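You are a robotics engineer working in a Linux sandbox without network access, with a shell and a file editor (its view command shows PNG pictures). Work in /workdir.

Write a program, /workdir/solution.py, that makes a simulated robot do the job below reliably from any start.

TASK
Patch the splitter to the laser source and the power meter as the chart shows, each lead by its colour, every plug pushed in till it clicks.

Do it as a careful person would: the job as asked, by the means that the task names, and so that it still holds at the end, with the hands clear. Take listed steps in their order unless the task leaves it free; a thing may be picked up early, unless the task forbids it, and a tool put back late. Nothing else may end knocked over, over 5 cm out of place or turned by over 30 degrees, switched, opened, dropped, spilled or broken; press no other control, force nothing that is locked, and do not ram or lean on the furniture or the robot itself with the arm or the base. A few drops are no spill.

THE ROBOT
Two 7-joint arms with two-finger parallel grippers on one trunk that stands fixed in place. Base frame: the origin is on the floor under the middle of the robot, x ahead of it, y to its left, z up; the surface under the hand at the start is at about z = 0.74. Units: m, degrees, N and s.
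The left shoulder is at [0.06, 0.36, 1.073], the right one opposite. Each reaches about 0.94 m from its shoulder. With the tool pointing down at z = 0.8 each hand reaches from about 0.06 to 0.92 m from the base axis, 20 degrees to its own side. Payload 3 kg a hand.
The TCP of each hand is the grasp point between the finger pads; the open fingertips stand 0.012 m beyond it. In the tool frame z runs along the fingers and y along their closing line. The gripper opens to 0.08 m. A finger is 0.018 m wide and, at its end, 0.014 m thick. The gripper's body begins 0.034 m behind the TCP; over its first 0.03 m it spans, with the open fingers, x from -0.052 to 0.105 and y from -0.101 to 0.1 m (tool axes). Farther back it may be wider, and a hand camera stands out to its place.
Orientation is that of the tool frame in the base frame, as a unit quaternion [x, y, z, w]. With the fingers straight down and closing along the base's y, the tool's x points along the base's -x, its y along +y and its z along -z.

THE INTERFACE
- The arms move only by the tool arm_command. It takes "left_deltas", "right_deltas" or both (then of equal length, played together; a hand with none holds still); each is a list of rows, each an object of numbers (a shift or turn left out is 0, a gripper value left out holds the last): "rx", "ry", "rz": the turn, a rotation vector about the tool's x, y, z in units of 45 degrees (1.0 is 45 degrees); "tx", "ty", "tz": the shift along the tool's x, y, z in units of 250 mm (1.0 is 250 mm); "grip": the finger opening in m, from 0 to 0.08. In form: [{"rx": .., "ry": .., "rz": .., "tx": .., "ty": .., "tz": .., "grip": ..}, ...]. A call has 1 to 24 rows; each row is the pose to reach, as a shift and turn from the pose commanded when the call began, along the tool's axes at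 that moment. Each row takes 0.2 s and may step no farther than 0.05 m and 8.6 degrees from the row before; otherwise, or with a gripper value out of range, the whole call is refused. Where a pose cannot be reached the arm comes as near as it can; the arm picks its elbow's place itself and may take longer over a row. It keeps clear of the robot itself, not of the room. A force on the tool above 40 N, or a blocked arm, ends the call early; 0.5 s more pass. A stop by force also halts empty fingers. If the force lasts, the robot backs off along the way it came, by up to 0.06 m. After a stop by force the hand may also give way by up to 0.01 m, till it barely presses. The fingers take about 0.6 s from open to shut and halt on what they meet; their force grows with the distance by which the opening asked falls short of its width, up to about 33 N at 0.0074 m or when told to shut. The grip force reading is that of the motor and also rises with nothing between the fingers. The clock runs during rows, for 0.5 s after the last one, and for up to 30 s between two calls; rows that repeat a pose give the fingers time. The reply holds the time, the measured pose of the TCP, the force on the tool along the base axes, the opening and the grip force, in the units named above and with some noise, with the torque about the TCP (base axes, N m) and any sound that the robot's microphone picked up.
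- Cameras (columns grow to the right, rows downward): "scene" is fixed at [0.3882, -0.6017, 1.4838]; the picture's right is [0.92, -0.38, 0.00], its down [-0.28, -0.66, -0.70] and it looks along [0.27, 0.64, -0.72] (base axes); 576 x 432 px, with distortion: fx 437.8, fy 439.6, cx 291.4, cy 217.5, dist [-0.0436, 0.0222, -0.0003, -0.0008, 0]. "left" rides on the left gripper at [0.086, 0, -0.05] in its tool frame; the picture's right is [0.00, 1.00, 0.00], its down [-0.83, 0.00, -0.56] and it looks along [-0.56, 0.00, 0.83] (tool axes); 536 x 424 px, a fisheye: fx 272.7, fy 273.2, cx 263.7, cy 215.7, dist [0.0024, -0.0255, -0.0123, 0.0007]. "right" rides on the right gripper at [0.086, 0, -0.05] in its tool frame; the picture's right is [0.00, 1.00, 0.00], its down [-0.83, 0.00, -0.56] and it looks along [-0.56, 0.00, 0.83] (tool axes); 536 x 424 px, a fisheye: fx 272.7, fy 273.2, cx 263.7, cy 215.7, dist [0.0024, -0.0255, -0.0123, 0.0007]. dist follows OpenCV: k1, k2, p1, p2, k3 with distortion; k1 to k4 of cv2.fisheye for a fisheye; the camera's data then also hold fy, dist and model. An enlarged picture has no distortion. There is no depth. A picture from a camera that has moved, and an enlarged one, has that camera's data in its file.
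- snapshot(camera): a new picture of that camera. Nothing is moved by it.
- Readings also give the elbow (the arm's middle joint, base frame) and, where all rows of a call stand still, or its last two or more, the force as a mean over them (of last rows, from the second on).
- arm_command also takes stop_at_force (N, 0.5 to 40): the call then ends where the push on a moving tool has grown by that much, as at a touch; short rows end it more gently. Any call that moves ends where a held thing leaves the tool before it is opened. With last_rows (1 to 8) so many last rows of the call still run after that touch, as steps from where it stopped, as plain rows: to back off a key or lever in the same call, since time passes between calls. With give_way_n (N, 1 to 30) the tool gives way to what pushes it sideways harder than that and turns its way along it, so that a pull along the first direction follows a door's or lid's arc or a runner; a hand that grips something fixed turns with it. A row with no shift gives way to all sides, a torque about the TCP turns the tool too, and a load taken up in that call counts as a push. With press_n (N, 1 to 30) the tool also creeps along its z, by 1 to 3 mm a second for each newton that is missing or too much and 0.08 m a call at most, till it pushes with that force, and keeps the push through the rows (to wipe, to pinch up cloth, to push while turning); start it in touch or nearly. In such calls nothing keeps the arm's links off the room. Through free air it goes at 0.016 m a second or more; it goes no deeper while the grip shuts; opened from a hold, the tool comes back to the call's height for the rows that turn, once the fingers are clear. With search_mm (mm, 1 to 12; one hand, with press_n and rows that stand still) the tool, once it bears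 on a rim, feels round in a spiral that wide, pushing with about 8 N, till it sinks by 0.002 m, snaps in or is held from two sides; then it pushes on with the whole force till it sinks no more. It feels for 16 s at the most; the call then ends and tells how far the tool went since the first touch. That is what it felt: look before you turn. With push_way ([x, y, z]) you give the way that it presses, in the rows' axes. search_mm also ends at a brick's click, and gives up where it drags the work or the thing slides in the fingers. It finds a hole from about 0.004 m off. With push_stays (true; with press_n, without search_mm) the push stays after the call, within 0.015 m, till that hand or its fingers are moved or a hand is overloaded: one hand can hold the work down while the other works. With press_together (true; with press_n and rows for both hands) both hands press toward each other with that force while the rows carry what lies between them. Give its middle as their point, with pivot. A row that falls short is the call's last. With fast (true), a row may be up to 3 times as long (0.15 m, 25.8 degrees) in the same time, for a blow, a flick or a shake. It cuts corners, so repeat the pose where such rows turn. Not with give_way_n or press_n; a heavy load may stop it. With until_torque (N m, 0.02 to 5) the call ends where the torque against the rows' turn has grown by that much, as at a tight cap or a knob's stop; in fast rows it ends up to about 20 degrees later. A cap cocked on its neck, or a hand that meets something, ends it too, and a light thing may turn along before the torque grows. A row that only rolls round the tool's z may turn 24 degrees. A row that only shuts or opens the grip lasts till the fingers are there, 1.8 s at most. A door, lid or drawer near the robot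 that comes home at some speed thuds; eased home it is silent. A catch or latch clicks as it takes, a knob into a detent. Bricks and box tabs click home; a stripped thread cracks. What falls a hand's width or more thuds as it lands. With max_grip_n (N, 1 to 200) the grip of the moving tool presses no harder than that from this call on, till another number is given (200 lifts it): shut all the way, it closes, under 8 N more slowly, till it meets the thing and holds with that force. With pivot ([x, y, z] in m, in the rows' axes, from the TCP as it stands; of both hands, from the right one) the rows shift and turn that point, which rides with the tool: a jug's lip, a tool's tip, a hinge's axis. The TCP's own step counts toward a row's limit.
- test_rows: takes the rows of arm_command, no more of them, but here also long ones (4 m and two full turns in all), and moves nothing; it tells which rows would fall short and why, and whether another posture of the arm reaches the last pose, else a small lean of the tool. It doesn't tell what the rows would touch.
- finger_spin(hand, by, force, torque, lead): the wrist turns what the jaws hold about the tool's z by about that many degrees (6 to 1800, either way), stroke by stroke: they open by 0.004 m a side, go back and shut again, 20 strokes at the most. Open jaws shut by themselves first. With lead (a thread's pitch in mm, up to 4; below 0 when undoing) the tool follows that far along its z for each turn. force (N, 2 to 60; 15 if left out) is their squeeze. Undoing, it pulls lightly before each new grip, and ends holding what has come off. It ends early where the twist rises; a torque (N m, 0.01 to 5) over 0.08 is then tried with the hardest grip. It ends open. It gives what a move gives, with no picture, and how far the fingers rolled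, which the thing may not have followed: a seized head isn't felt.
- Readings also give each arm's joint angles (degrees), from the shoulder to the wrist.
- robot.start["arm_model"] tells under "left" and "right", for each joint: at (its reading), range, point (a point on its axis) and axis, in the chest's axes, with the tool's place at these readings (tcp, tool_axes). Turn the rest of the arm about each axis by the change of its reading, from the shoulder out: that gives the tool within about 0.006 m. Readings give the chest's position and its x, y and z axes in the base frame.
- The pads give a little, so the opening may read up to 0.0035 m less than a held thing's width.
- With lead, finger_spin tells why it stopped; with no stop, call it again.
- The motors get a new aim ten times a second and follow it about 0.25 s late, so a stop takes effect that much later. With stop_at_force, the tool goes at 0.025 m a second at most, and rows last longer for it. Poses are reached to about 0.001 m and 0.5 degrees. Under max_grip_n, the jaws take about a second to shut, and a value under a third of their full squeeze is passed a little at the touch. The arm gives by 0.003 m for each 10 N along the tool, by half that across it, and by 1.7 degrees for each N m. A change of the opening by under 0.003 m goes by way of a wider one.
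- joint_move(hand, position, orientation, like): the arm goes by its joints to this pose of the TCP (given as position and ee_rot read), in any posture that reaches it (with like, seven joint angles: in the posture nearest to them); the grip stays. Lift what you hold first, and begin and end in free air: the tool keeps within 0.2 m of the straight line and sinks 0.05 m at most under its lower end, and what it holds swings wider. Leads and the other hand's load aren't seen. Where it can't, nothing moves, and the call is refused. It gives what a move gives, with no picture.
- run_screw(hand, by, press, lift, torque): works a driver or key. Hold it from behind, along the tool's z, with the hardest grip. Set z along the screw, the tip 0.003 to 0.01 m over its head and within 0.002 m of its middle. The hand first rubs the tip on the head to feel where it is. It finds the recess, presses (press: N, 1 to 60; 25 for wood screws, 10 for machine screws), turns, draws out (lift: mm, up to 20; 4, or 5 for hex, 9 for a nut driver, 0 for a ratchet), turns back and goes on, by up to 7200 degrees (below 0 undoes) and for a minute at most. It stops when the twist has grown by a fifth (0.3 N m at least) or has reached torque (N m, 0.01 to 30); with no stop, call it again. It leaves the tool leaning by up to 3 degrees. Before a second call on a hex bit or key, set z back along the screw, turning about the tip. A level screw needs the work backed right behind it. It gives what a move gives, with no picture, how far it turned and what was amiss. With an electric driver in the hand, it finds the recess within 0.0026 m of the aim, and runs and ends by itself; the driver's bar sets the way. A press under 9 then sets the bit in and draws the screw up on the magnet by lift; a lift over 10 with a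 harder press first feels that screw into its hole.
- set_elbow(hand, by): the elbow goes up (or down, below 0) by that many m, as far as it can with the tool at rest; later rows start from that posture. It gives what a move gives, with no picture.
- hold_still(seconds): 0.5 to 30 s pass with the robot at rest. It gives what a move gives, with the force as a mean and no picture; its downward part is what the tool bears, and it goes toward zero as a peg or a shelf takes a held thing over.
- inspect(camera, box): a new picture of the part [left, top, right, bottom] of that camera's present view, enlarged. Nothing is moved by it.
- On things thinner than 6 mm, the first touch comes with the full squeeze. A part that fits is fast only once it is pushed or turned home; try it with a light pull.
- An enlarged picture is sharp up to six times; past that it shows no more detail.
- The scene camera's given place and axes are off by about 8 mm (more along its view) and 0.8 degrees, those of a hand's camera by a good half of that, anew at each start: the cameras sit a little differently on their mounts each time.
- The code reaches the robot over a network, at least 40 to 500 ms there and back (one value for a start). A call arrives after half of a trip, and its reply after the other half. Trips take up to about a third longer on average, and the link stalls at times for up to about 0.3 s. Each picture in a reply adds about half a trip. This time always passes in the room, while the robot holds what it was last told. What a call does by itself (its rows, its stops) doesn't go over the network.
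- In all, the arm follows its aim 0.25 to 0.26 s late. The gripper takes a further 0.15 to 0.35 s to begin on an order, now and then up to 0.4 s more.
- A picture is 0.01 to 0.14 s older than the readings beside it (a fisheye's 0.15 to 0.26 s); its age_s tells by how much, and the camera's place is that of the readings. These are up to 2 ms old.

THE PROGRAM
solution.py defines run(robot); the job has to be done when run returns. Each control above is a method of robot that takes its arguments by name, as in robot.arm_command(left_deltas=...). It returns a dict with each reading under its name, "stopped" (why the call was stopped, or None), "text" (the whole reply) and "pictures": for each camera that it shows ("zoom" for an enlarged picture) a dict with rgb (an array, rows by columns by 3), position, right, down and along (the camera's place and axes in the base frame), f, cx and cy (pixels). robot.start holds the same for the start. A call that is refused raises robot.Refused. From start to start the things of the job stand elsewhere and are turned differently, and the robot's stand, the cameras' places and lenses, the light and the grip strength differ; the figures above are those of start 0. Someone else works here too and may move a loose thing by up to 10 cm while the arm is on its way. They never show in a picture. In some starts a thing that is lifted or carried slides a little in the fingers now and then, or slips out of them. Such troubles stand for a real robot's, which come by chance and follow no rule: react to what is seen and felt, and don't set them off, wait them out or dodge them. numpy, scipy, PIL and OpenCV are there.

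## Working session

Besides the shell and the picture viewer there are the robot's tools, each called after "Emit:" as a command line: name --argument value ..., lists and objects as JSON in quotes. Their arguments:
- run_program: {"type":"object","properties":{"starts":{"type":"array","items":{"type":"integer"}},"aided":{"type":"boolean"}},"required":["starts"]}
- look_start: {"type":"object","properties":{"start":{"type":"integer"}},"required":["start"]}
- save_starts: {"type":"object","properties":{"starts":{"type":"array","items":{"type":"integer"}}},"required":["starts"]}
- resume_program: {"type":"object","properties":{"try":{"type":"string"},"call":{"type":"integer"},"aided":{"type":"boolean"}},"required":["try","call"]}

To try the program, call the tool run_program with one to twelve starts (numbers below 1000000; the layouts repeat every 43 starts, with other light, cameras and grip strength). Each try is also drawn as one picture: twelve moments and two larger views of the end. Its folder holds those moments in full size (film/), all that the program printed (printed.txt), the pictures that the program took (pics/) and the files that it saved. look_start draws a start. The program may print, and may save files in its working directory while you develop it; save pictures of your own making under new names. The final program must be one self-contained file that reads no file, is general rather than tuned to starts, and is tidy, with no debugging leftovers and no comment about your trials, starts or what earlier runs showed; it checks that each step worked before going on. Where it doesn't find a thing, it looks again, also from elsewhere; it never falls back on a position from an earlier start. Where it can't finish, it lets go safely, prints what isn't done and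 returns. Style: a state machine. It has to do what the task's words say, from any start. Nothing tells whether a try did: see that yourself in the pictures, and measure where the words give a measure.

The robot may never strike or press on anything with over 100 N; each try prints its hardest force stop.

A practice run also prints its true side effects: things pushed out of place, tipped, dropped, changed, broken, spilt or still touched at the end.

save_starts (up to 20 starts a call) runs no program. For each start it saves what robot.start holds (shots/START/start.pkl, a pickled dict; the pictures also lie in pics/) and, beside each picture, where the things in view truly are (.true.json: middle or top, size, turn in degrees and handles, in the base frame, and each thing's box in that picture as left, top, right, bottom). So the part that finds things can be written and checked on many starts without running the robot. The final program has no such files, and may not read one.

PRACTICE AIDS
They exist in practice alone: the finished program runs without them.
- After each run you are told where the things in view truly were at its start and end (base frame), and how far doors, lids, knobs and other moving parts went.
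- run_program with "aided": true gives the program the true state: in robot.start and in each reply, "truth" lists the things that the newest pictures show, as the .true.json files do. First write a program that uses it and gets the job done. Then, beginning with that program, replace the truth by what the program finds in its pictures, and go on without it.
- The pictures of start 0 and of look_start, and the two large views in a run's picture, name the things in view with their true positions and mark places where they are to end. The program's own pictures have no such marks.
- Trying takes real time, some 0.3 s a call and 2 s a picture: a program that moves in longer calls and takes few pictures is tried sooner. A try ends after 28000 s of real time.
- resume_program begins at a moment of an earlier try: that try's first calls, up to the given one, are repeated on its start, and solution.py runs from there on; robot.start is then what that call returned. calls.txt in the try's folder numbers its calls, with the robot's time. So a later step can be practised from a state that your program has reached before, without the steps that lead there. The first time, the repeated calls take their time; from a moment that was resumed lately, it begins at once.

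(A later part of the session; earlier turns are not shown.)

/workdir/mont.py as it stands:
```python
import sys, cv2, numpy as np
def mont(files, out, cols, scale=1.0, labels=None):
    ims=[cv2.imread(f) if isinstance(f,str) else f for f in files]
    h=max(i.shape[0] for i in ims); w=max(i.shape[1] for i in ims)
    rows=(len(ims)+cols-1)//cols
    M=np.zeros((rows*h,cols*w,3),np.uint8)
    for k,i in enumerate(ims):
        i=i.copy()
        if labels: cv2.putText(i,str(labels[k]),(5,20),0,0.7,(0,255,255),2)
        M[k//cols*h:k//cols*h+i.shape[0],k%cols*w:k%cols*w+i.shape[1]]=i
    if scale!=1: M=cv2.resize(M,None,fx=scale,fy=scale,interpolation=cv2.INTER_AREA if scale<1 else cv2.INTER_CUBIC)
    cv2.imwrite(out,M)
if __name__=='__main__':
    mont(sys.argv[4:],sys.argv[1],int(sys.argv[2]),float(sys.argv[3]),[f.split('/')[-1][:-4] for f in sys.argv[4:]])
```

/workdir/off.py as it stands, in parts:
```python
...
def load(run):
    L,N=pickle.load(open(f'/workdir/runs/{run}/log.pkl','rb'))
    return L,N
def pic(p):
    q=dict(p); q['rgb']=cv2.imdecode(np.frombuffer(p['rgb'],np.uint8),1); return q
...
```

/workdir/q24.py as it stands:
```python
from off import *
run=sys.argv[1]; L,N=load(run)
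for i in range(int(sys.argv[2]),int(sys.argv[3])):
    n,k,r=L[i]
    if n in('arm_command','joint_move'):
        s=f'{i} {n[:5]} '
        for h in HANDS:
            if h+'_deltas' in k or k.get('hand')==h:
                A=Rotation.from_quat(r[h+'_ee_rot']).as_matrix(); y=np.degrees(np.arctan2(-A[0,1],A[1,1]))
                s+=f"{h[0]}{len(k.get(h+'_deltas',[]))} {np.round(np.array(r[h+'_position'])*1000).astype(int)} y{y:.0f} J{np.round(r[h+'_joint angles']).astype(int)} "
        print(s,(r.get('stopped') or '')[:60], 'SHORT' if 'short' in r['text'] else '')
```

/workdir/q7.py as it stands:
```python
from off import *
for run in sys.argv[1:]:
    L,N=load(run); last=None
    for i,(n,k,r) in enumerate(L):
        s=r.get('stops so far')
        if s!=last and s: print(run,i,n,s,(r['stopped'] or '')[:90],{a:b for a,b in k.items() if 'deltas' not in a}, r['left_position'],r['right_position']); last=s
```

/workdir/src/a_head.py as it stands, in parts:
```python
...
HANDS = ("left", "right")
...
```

View /workdir/tmp/pk.png

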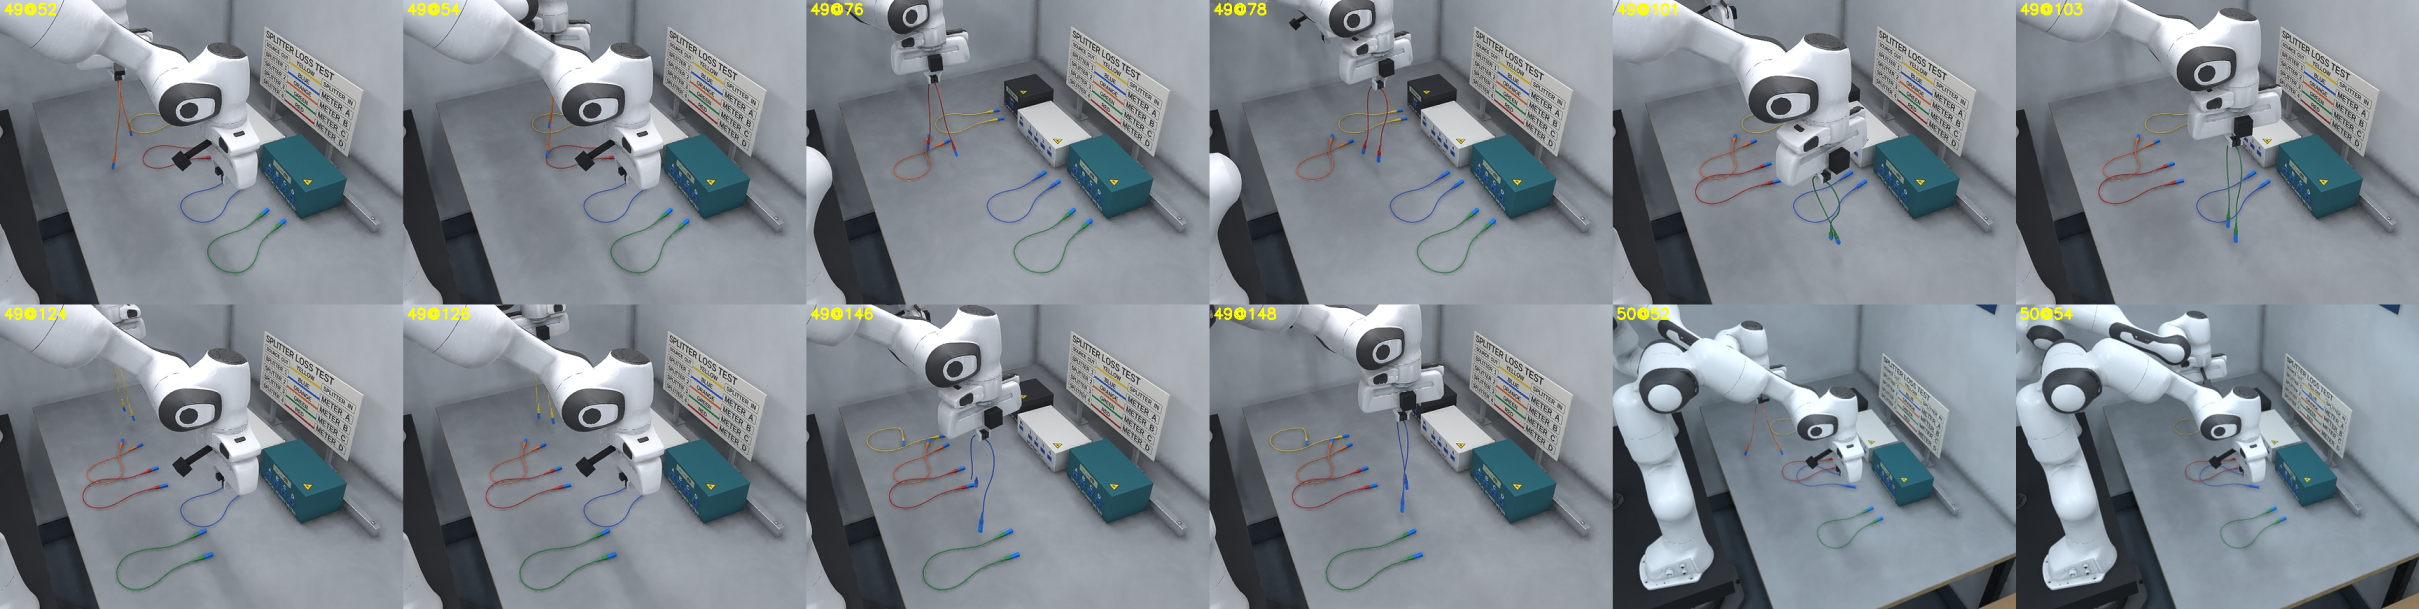

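View /workdir/tmp/top.png

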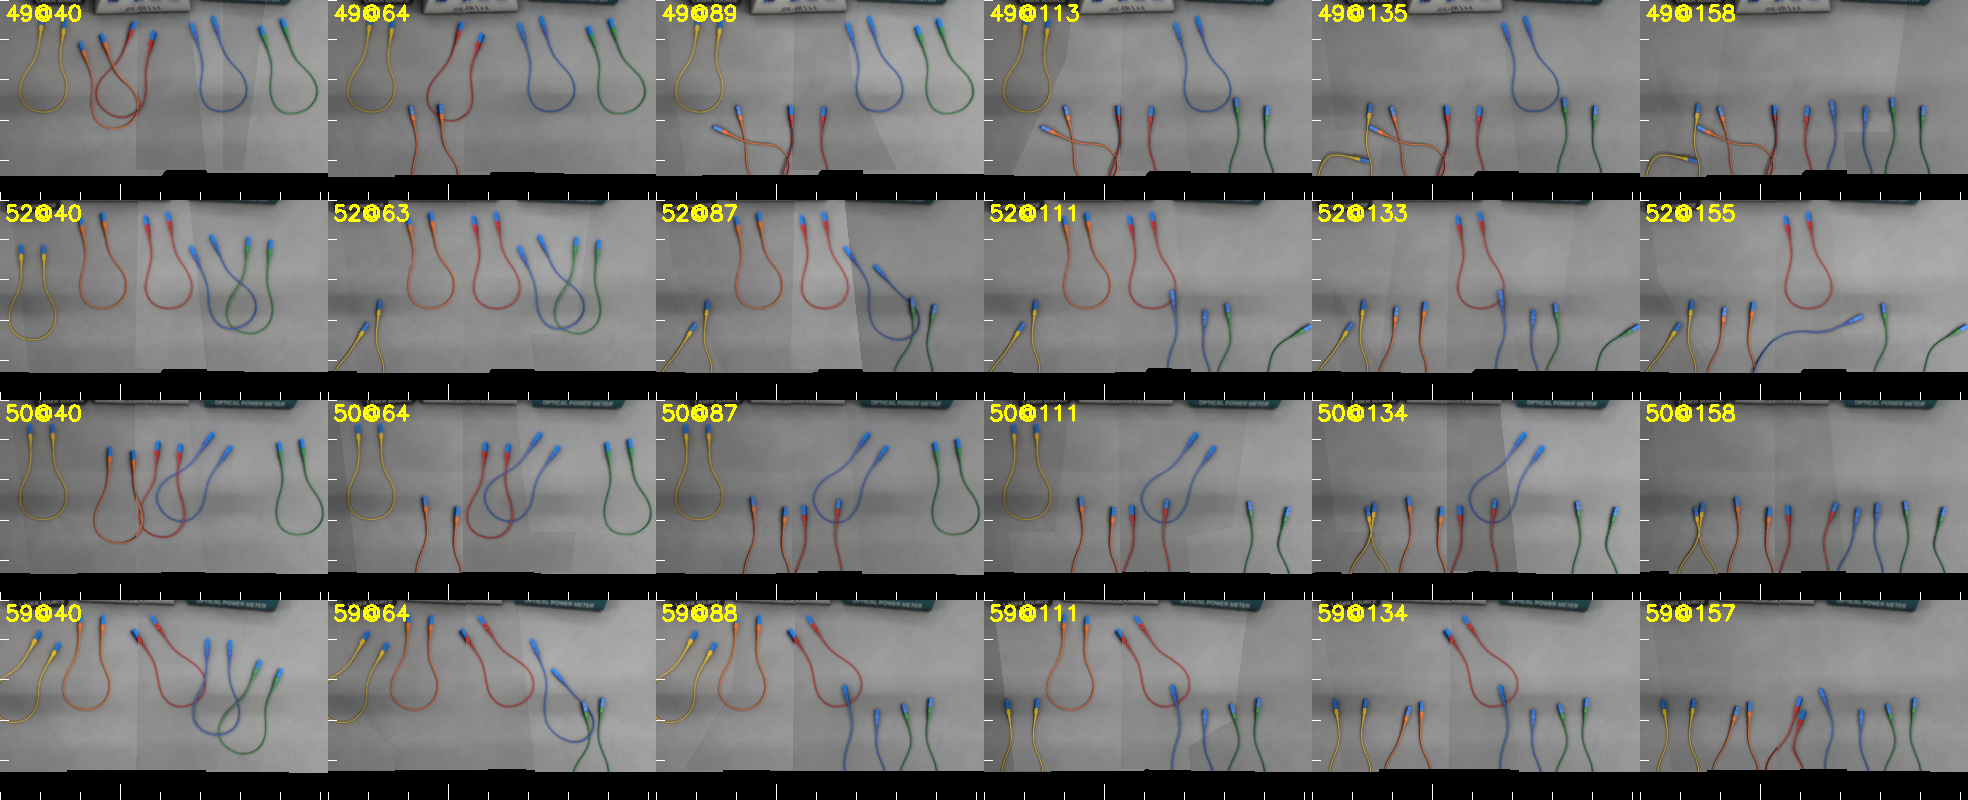

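```bash
cd /workdir && python3 q24.py 019_start52 41 56; python3 q24.py 019_start62 34 241 | grep -B3 -i "short" | head -30; python3 - <<'E'
from off import *
for run in ('019_start49','019_start50','019_start52'):
    L,N=load(run)
    for i,(n,k,r) in enumerate(L):
        if n=='inspect' and k['camera']=='scene':
            p=L[i-1][2]; h=[h for h in HANDS if h+'_deltas' in L[i-1][1]][0]; c=np.array(p[h+'_position'])
            print(run[9:],i,[(tuple(np.round((np.array(t['centre'])-c)*1000).astype(int).tolist())) for t in r['truth'] if 'plug' in t['name'] and t['centre'][2]>0.755])
E
```

```text
41 arm_c l6 [542 219 947] y0 J[  7   7   9 128   2  55  15] r6 [ 550 -422  990] y-0 J[  6  -3 -13 135  -1  48  -6]   
45 arm_c l17 [452 215 869] y-78 J[  7   1  13 153   0  26 -57]   
46 arm_c l11 [452 213 769] y-78 J[ 13  20   6 150 -12  10 -48]   
47 arm_c l9 [452 215 756] y-78 J[ 13  23   4 149 -13   8 -48]   
48 arm_c l12 [452 215 752] y-78 J[ 14  24   4 149 -13   8 -48]  stopped in row 5 (left hand): the force on the tool passed i 
49 arm_c l2 [452 215 754] y-78 J[ 14  23   4 149 -13   8 -48]   
50 arm_c l1 [452 215 754] y-78 J[ 13  23   4 149 -13   8 -48]   
51 arm_c l16 [ 432  216 1033] y-78 J[  9 -24  12 149   6  55 -61]   
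53 arm_c l9 [ 574  206 1033] y-79 J[  6   0  10 124   0  55 -62]   
55 arm_c l24 [310 208 762] y-80 J[ 31  14  -4 170 -18  -5 -36]   
49 52 [(22, 36, -204), (-47, -26, -258)]
49 54 [(-21, 23, -203), (-56, -40, -257)]
49 76 [(-26, 46, -239), (23, -44, -213)]
49 78 [(-31, 60, -238), (-15, -20, -214)]
49 101 [(44, 23, -225), (33, 28, -214)]
49 103 [(-13, -1, -230), (-21, -56, -223)]
49 124 [(22, 86, -224), (25, -35, -222)]
49 126 [(-17, 41, -232), (9, -45, -222)]
49 146 [(-6, 95, -222), (-34, -53, -217)]
49 148 [(25, 44, -230), (-29, -61, -219)]
50 52 [(-63, 31, -232), (42, -42, -211)]
50 54 [(67, 42, -231), (62, -31, -205)]
50 76 [(-32, 43, -229), (-27, -34, -221)]
50 78 [(39, 39, -225), (53, -37, -217)]
50 99 [(-22, 30, -221), (69, -37, -219)]
50 101 [(-34, 18, -219), (-22, -65, -231)]
50 122 [(46, 6, -228), (41, 14, -215)]
50 124 [(-21, 1, -234), (-24, 8, -221)]
50 146 [(24, 78, -226), (-33, 10, -218)]
50 148 [(-42, 60, -226), (-11, -23, -222)]
52 52 [(58, 53, -220), (52, -72, -214)]
52 54 [(-59, 17, -223), (-14, -36, -224)]
52 75 [(45, 28, -248), (47, -32, -202)]
52 77 [(-51, 23, -252), (-19, -32, -204)]
52 99 [(-66, 15, -233), (-39, -24, -208)]
52 101 [(34, 46, -241), (-34, -46, -210)]
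52 122 [(-78, 23, -221), (-28, -15, -218)]
52 124 [(-64, 11, -223), (-35, -52, -217)]
52 144 [(-28, 5, -6)]
52 146 [(-23, 16, -6)]
52 166 [(-49, 32, -216), (-20, 1, -228)]
52 168 [(-48, 16, -215), (-36, -49, -228)]
```

```bash
cd /workdir && python3 - <<'E'
from off import *
L,N=load('019_start52')
for i in (47,48,49): print(L[i][2]['text'][:700].split('right_position')[0]); print([round(r['tz']*250,2) for r in L[i][1]['left_deltas']])
E
python3 q7.py $(ls runs | grep -E '^01[6-9]') | cut -c1-230; python3 q24.py 019_start62 34 241 | awk '{print}' | sed -n '48,75p' | cut -c1-150
```

```text
time_s: 87.4
left_position: [0.452, 0.2149, 0.7556]
left_ee_rot: [0.629, 0.778, 0.001, -0.001]
left_contact_force: [-0.9, -0.4, 0.7]
left_torque: [0.0, -0.02, 0.02]
left_finger_gap: 0.0179
left_grip_force: 0.1
left_joint angles: [13.3, 22.9, 4.3, 149.4, -13.2, 8.0, -47.6]
left_elbow: [0.2523, 0.3085, 1.3327]

[1.74, 3.48, 5.22, 6.96, 8.7, 10.44, 12.18, 13.92, 13.92]
time_s: 89.0
left_position: [0.4519, 0.2146, 0.7523]
left_ee_rot: [0.629, 0.778, 0.001, -0.001]
left_contact_force: [0.6, -0.1, -0.8]
left_torque: [-0.02, 0.02, 0.01]
left_finger_gap: 0.0179
left_grip_force: 0.1
left_joint angles: [13.5, 23.5, 4.0, 149.2, -13.4, 7.6, -47.5]
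left_elbow: [0.2517, 0.3091, 1.3305]

[0.67, 1.33, 2.0, 2.66, 3.33, 3.99, 4.66, 5.32, 5.99, 6.65, 7.32, 7.32]
time_s: 90.0
left_position: [0.4521, 0.2148, 0.7535]
left_ee_rot: [0.629, 0.778, 0.001, -0.001]
left_contact_force: [0.1, 0.3, 0.2]
left_torque: [0.02, -0.05, 0.02]
left_finger_gap: 0.0179
left_grip_force: 0.1
left_joint angles: [13.5, 23.3, 4.0, 149.3, -13.3, 7.7, -47.5]
left_elbow: [0.2537, 0.3086, 1.334]

[-0.7, -0.7]
016_start0 242 arm_command 1, the hardest at 40 N stopped in row 8 (right hand): the force on the tool passed its limit at 40 N (the reading {'stop_at_force': 3} [0.5493, 0.4201, 0.9905] [0.6031, -0.2178, 0.7545]
017_start62 97 arm_command 1, the hardest at 40 N stopped in row 10 (right hand): the force on the tool passed its limit at 40 N (the readin {'stop_at_force': 3} [0.5492, 0.42, 0.9895] [0.6183, -0.2191, 0.7549]
019_start49 65 arm_command 1 stopped in row 7 (left hand): the arm was blocked (forearm on something outside); the comm {} [0.5512, 0.3512, 0.9956] [0.586, -0.0823, 0.9703]
019_start49 90 arm_command 2 stopped in row 8 (left hand): the arm was blocked (forearm on something outside); the comm {} [0.5488, 0.4177, 0.9926] [0.6063, -0.4164, 0.9461]
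019_start52 48 arm_command 1, the hardest at 40 N stopped in row 5 (left hand): the force on the tool passed its limit at 40 N (the readings {'stop_at_force': 3} [0.4519, 0.2146, 0.7523] [0.5497, -0.4218, 0.99]
123 arm_c r9 [541 -90 758] y96 J[-20  46  40 127 -28  15 -59]   
124 arm_c r6 [541 -90 756] y96 J[-19  46  39 127 -28  15 -59]   
125 arm_c r1 [541 -90 756] y96 J[-19  46  39 127 -28  15 -59]   
126 arm_c r16 [535 -90 841] y96 J[-31  37  53 132 -24  22 -59]  stopped in row 6 (right hand): the held thing left the tool; 
127 arm_c r1 [535 -90 841] y96 J[-31  36  53 132 -24  22 -59]   
128 arm_c r3 [ 537 -102  877] y96 J[-39  33  61 133 -20  26 -62]   
129 arm_c l14 [ 555  180 1019] y0 J[-14   0  34 127   0  53  20] r14 [ 556 -259 1019] y0 J[-58  -9  68 131  11  54   3]   
130 joint r0 [ 556 -260 1020] y-0 J[  6  -4   6 131   0  53  11]   
136 arm_c l8 [549 420 990] y-0 J[-25  -4  18 135   1  48  -8] r8 [ 507 -287  946] y0 J[  4   0   4 138   2  53   7]   
140 arm_c r20 [ 422 -343  864] y89 J[  10   -4  -10  160   41   30 -127]   
141 arm_c r11 [ 420 -308  772] y89 J[  15   16   -5  153   72   22 -149]   
142 arm_c r9 [ 422 -304  759] y89 J[  14   19   -4  151   75   22 -152]   
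143 arm_c r7 [ 421 -304  755] y89 J[  14   20   -4  151   76   22 -153]  stopped in row 7 (right hand): the force on the tool changed 
144 arm_c r2 [ 421 -304  756] y89 J[  14   20   -4  151   76   22 -153]   
145 arm_c r1 [ 421 -304  756] y89 J[  14   20   -4  151   76   22 -153]   
146 arm_c r1 [ 421 -304  756] y89 J[  14   20   -4  151   76   22 -153]   
147 arm_c r8 [ 420 -347  872] y89 J[  11   -6  -13  160   38   32 -125]   
148 arm_c l13 [ 454  180 1019] y0 J[ -8 -19  32 144  12  53  15] r13 [ 456 -260 1019] y-0 J[ -7 -22  21 148   9  52   7]   
154 arm_c l6 [555 192 954] y-0 J[-13  10  31 124  -3  57  20] r6 [ 550 -420  990] y0 J[-17  -3  10 135   1  48  -8]   
158 arm_c l19 [463 247 864] y-85 J[ -21    3   36  153   46   25 -113]   
159 arm_c l11 [466 214 771] y-85 J[ -20   26   38  148   43    5 -114]   
160 arm_c l9 [466 208 758] y-85 J[ -19   30   37  147   43    2 -114]   
161 arm_c l6 [465 208 756] y-85 J[ -19   30   38  147   43    2 -114]   
162 arm_c l1 [465 208 755] y-85 J[ -18   30   36  147   42    3 -114]   
163 arm_c l1 [465 208 755] y-85 J[ -18   30   36  147   42    3 -114]   
164 arm_c l8 [462 250 872] y-85 J[ -26    1   40  154   45   27 -112]   
165 arm_c l12 [ 556  299 1020] y-0 J[-38  -6  45 132   5  53   3] r12 [ 556 -380 1020] y0 J[-14  -5  12 133   1  52  -3]   
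171 arm_c l7 [566  73 956] y-0 J[-17  27  50 110 -17  62  40] r7 [ 551 -420  991] y0 J[-16  -3  10 135   1  48  -8]   
```

```bash
cd /workdir && python3 - <<'E'
from off import *
L,N=load('019_start49')
for i in (55,56,57,58,59,65,83,84,90):
    r=L[i][2]
    if 'left_elbow' in r: print(i,L[i][0],r['left_position'],r['left_elbow'],r['left_joint angles'],r['left_contact_force'],(r['stopped'] or '')[:200])
import os
# widest elbow positions over all logged runs
for run in sorted(os.listdir('runs')):
    if run[:3] in('016','017','018','019'):
        L,N=load(run); E=np.array([r['left_elbow']+r['right_elbow'] for n,k,r in L if 'left_elbow' in r])
        bl=[i for i,(n,k,r) in enumerate(L) if 'blocked' in (r.get('stopped') or '')]
        print(run,'L y max %.2f'%E[:,1].max(),'R y min %.2f'%E[:,4].min(),'x min %.2f'%E[:,[0,3]].min(),'z min %.2f'%E[:,[2,5]].min(),bl)
cv2.imwrite('tmp/a.png',np.hstack([cv2.resize(pic(load(r)[0][0][2]['pictures']['scene'])['rgb'][...,::-1],None,fx=1.3,fy=1.3) for r in('019_start49','019_start50')]))
E
```

```text
55 arm_command [0.3092, 0.0558, 0.7608] [0.0833, 0.1537, 1.3273] [95.1, 26.3, -32.4, 149.1, 59.9, 16.0, 74.4] [0.6, -0.1, -1.1] 
56 arm_command [0.309, 0.0554, 0.7609] [0.0833, 0.1537, 1.3273] [95.2, 26.3, -32.4, 149.1, 59.8, 16.1, 74.6] [-0.2, 0.0, -0.5] 
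57 arm_command [0.4477, 0.0582, 0.8717] [0.1085, 0.1997, 1.3537] [98.2, 20.7, -57.6, 137.7, 30.9, 35.0, 83.9] [-1.0, -0.1, -0.9] 
58 arm_command [0.5568, 0.1827, 1.0213] [0.1385, 0.3353, 1.392] [88.0, -0.8, -68.2, 126.7, -1.0, 53.4, 20.4] [0.4, -0.1, -1.0] 
59 joint_move [0.5559, 0.1805, 1.0202] [0.1347, 0.3347, 1.3884] [88.0, -0.7, -68.0, 126.8, -0.9, 53.2, 20.6] [1.2, 1.1, 0.2] 
65 arm_command [0.5512, 0.3512, 0.9956] [0.1237, 0.4207, 1.3868] [72.5, -12.3, -70.5, 135.1, -15.4, 49.9, 12.3] [0.2, -0.1, 0.0] stopped in row 7 (left hand): the arm was blocked (forearm on something outside); the commanded pose is now the measured one
83 joint_move [0.5563, 0.1797, 1.0204] [0.1364, 0.331, 1.3898] [80.2, 0.0, -60.2, 126.5, 0.0, 53.6, 20.0] [0.1, 0.5, 0.5] 
84 joint_move [0.5558, 0.1801, 1.0202] [0.1373, 0.3351, 1.3866] [80.2, -0.2, -60.2, 126.6, -0.2, 53.6, 20.1] [0.5, 0.0, -0.2] 
90 arm_command [0.5488, 0.4177, 0.9926] [0.1185, 0.4177, 1.3902] [63.9, -10.0, -69.9, 134.8, -12.5, 49.7, 2.2] [0.3, 0.5, -0.3] stopped in row 8 (left hand): the arm was blocked (forearm on something outside); the commanded pose is now the measured one
016_start0 L y max 0.38 R y min -0.40 x min 0.06 z min 1.11 []
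016_start18 L y max 0.38 R y min -0.39 x min 0.06 z min 1.09 []
016_start25 L y max 0.37 R y min -0.41 x min 0.06 z min 1.15 []
017_start45 L y max 0.38 R y min -0.47 x min 0.07 z min 1.16 []
017_start49 L y max 0.38 R y min -0.57 x min 0.06 z min 1.15 []
017_start50 L y max 0.37 R y min -0.43 x min 0.06 z min 1.17 []
017_start52 L y max 0.37 R y min -0.45 x min 0.07 z min 1.07 []
017_start54 L y max 0.41 R y min -0.43 x min 0.08 z min 1.15 []
017_start55 L y max 0.37 R y min -0.43 x min -0.00 z min 1.19 []
017_start56 L y max 0.39 R y min -0.46 x min 0.07 z min 1.10 []
017_start57 L y max 0.40 R y min -0.60 x min 0.01 z min 1.13 []
017_start59 L y max 0.38 R y min -0.41 x min 0.02 z min 1.03 []
017_start60 L y max 0.37 R y min -0.45 x min 0.00 z min 1.15 []
017_start62 L y max 0.37 R y min -0.56 x min 0.05 z min 1.17 []
017_start63 L y max 0.39 R y min -0.42 x min 0.07 z min 1.10 []
018_start49 L y max 0.37 R y min -0.45 x min -0.11 z min 1.21 []
018_start50 L y max 0.37 R y min -0.49 x min -0.15 z min 1.18 []
018_start52 L y max 0.38 R y min -0.44 x min -0.13 z min 1.22 []
018_start54 L y max 0.37 R y min -0.40 x min -0.15 z min 1.16 []
018_start55 L y max 0.37 R y min -0.43 x min -0.14 z min 1.17 []
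018_start59 L y max 0.47 R y min -0.44 x min -0.09 z min 1.21 []
018_start60 L y max 0.38 R y min -0.45 x min -0.11 z min 1.19 []
018_start62 L y max 0.37 R y min -0.42 x min -0.09 z min 1.17 []
019_start49 L y max 0.42 R y min -0.43 x min 0.05 z min 1.20 [65, 90]
019_start50 L y max 0.39 R y min -0.46 x min -0.01 z min 1.18 []
019_start52 L y max 0.37 R y min -0.41 x min -0.03 z min 1.22 []
019_start54 L y max 0.48 R y min -0.41 x min -0.18 z min 1.00 []
019_start59 L y max 0.39 R y min -0.41 x min -0.19 z min 1.21 []
019_start60 L y max 0.37 R y min -0.44 x min -0.10 z min 1.19 []
019_start62 L y max 0.38 R y min -0.50 x min -0.04 z min 1.17 []
```

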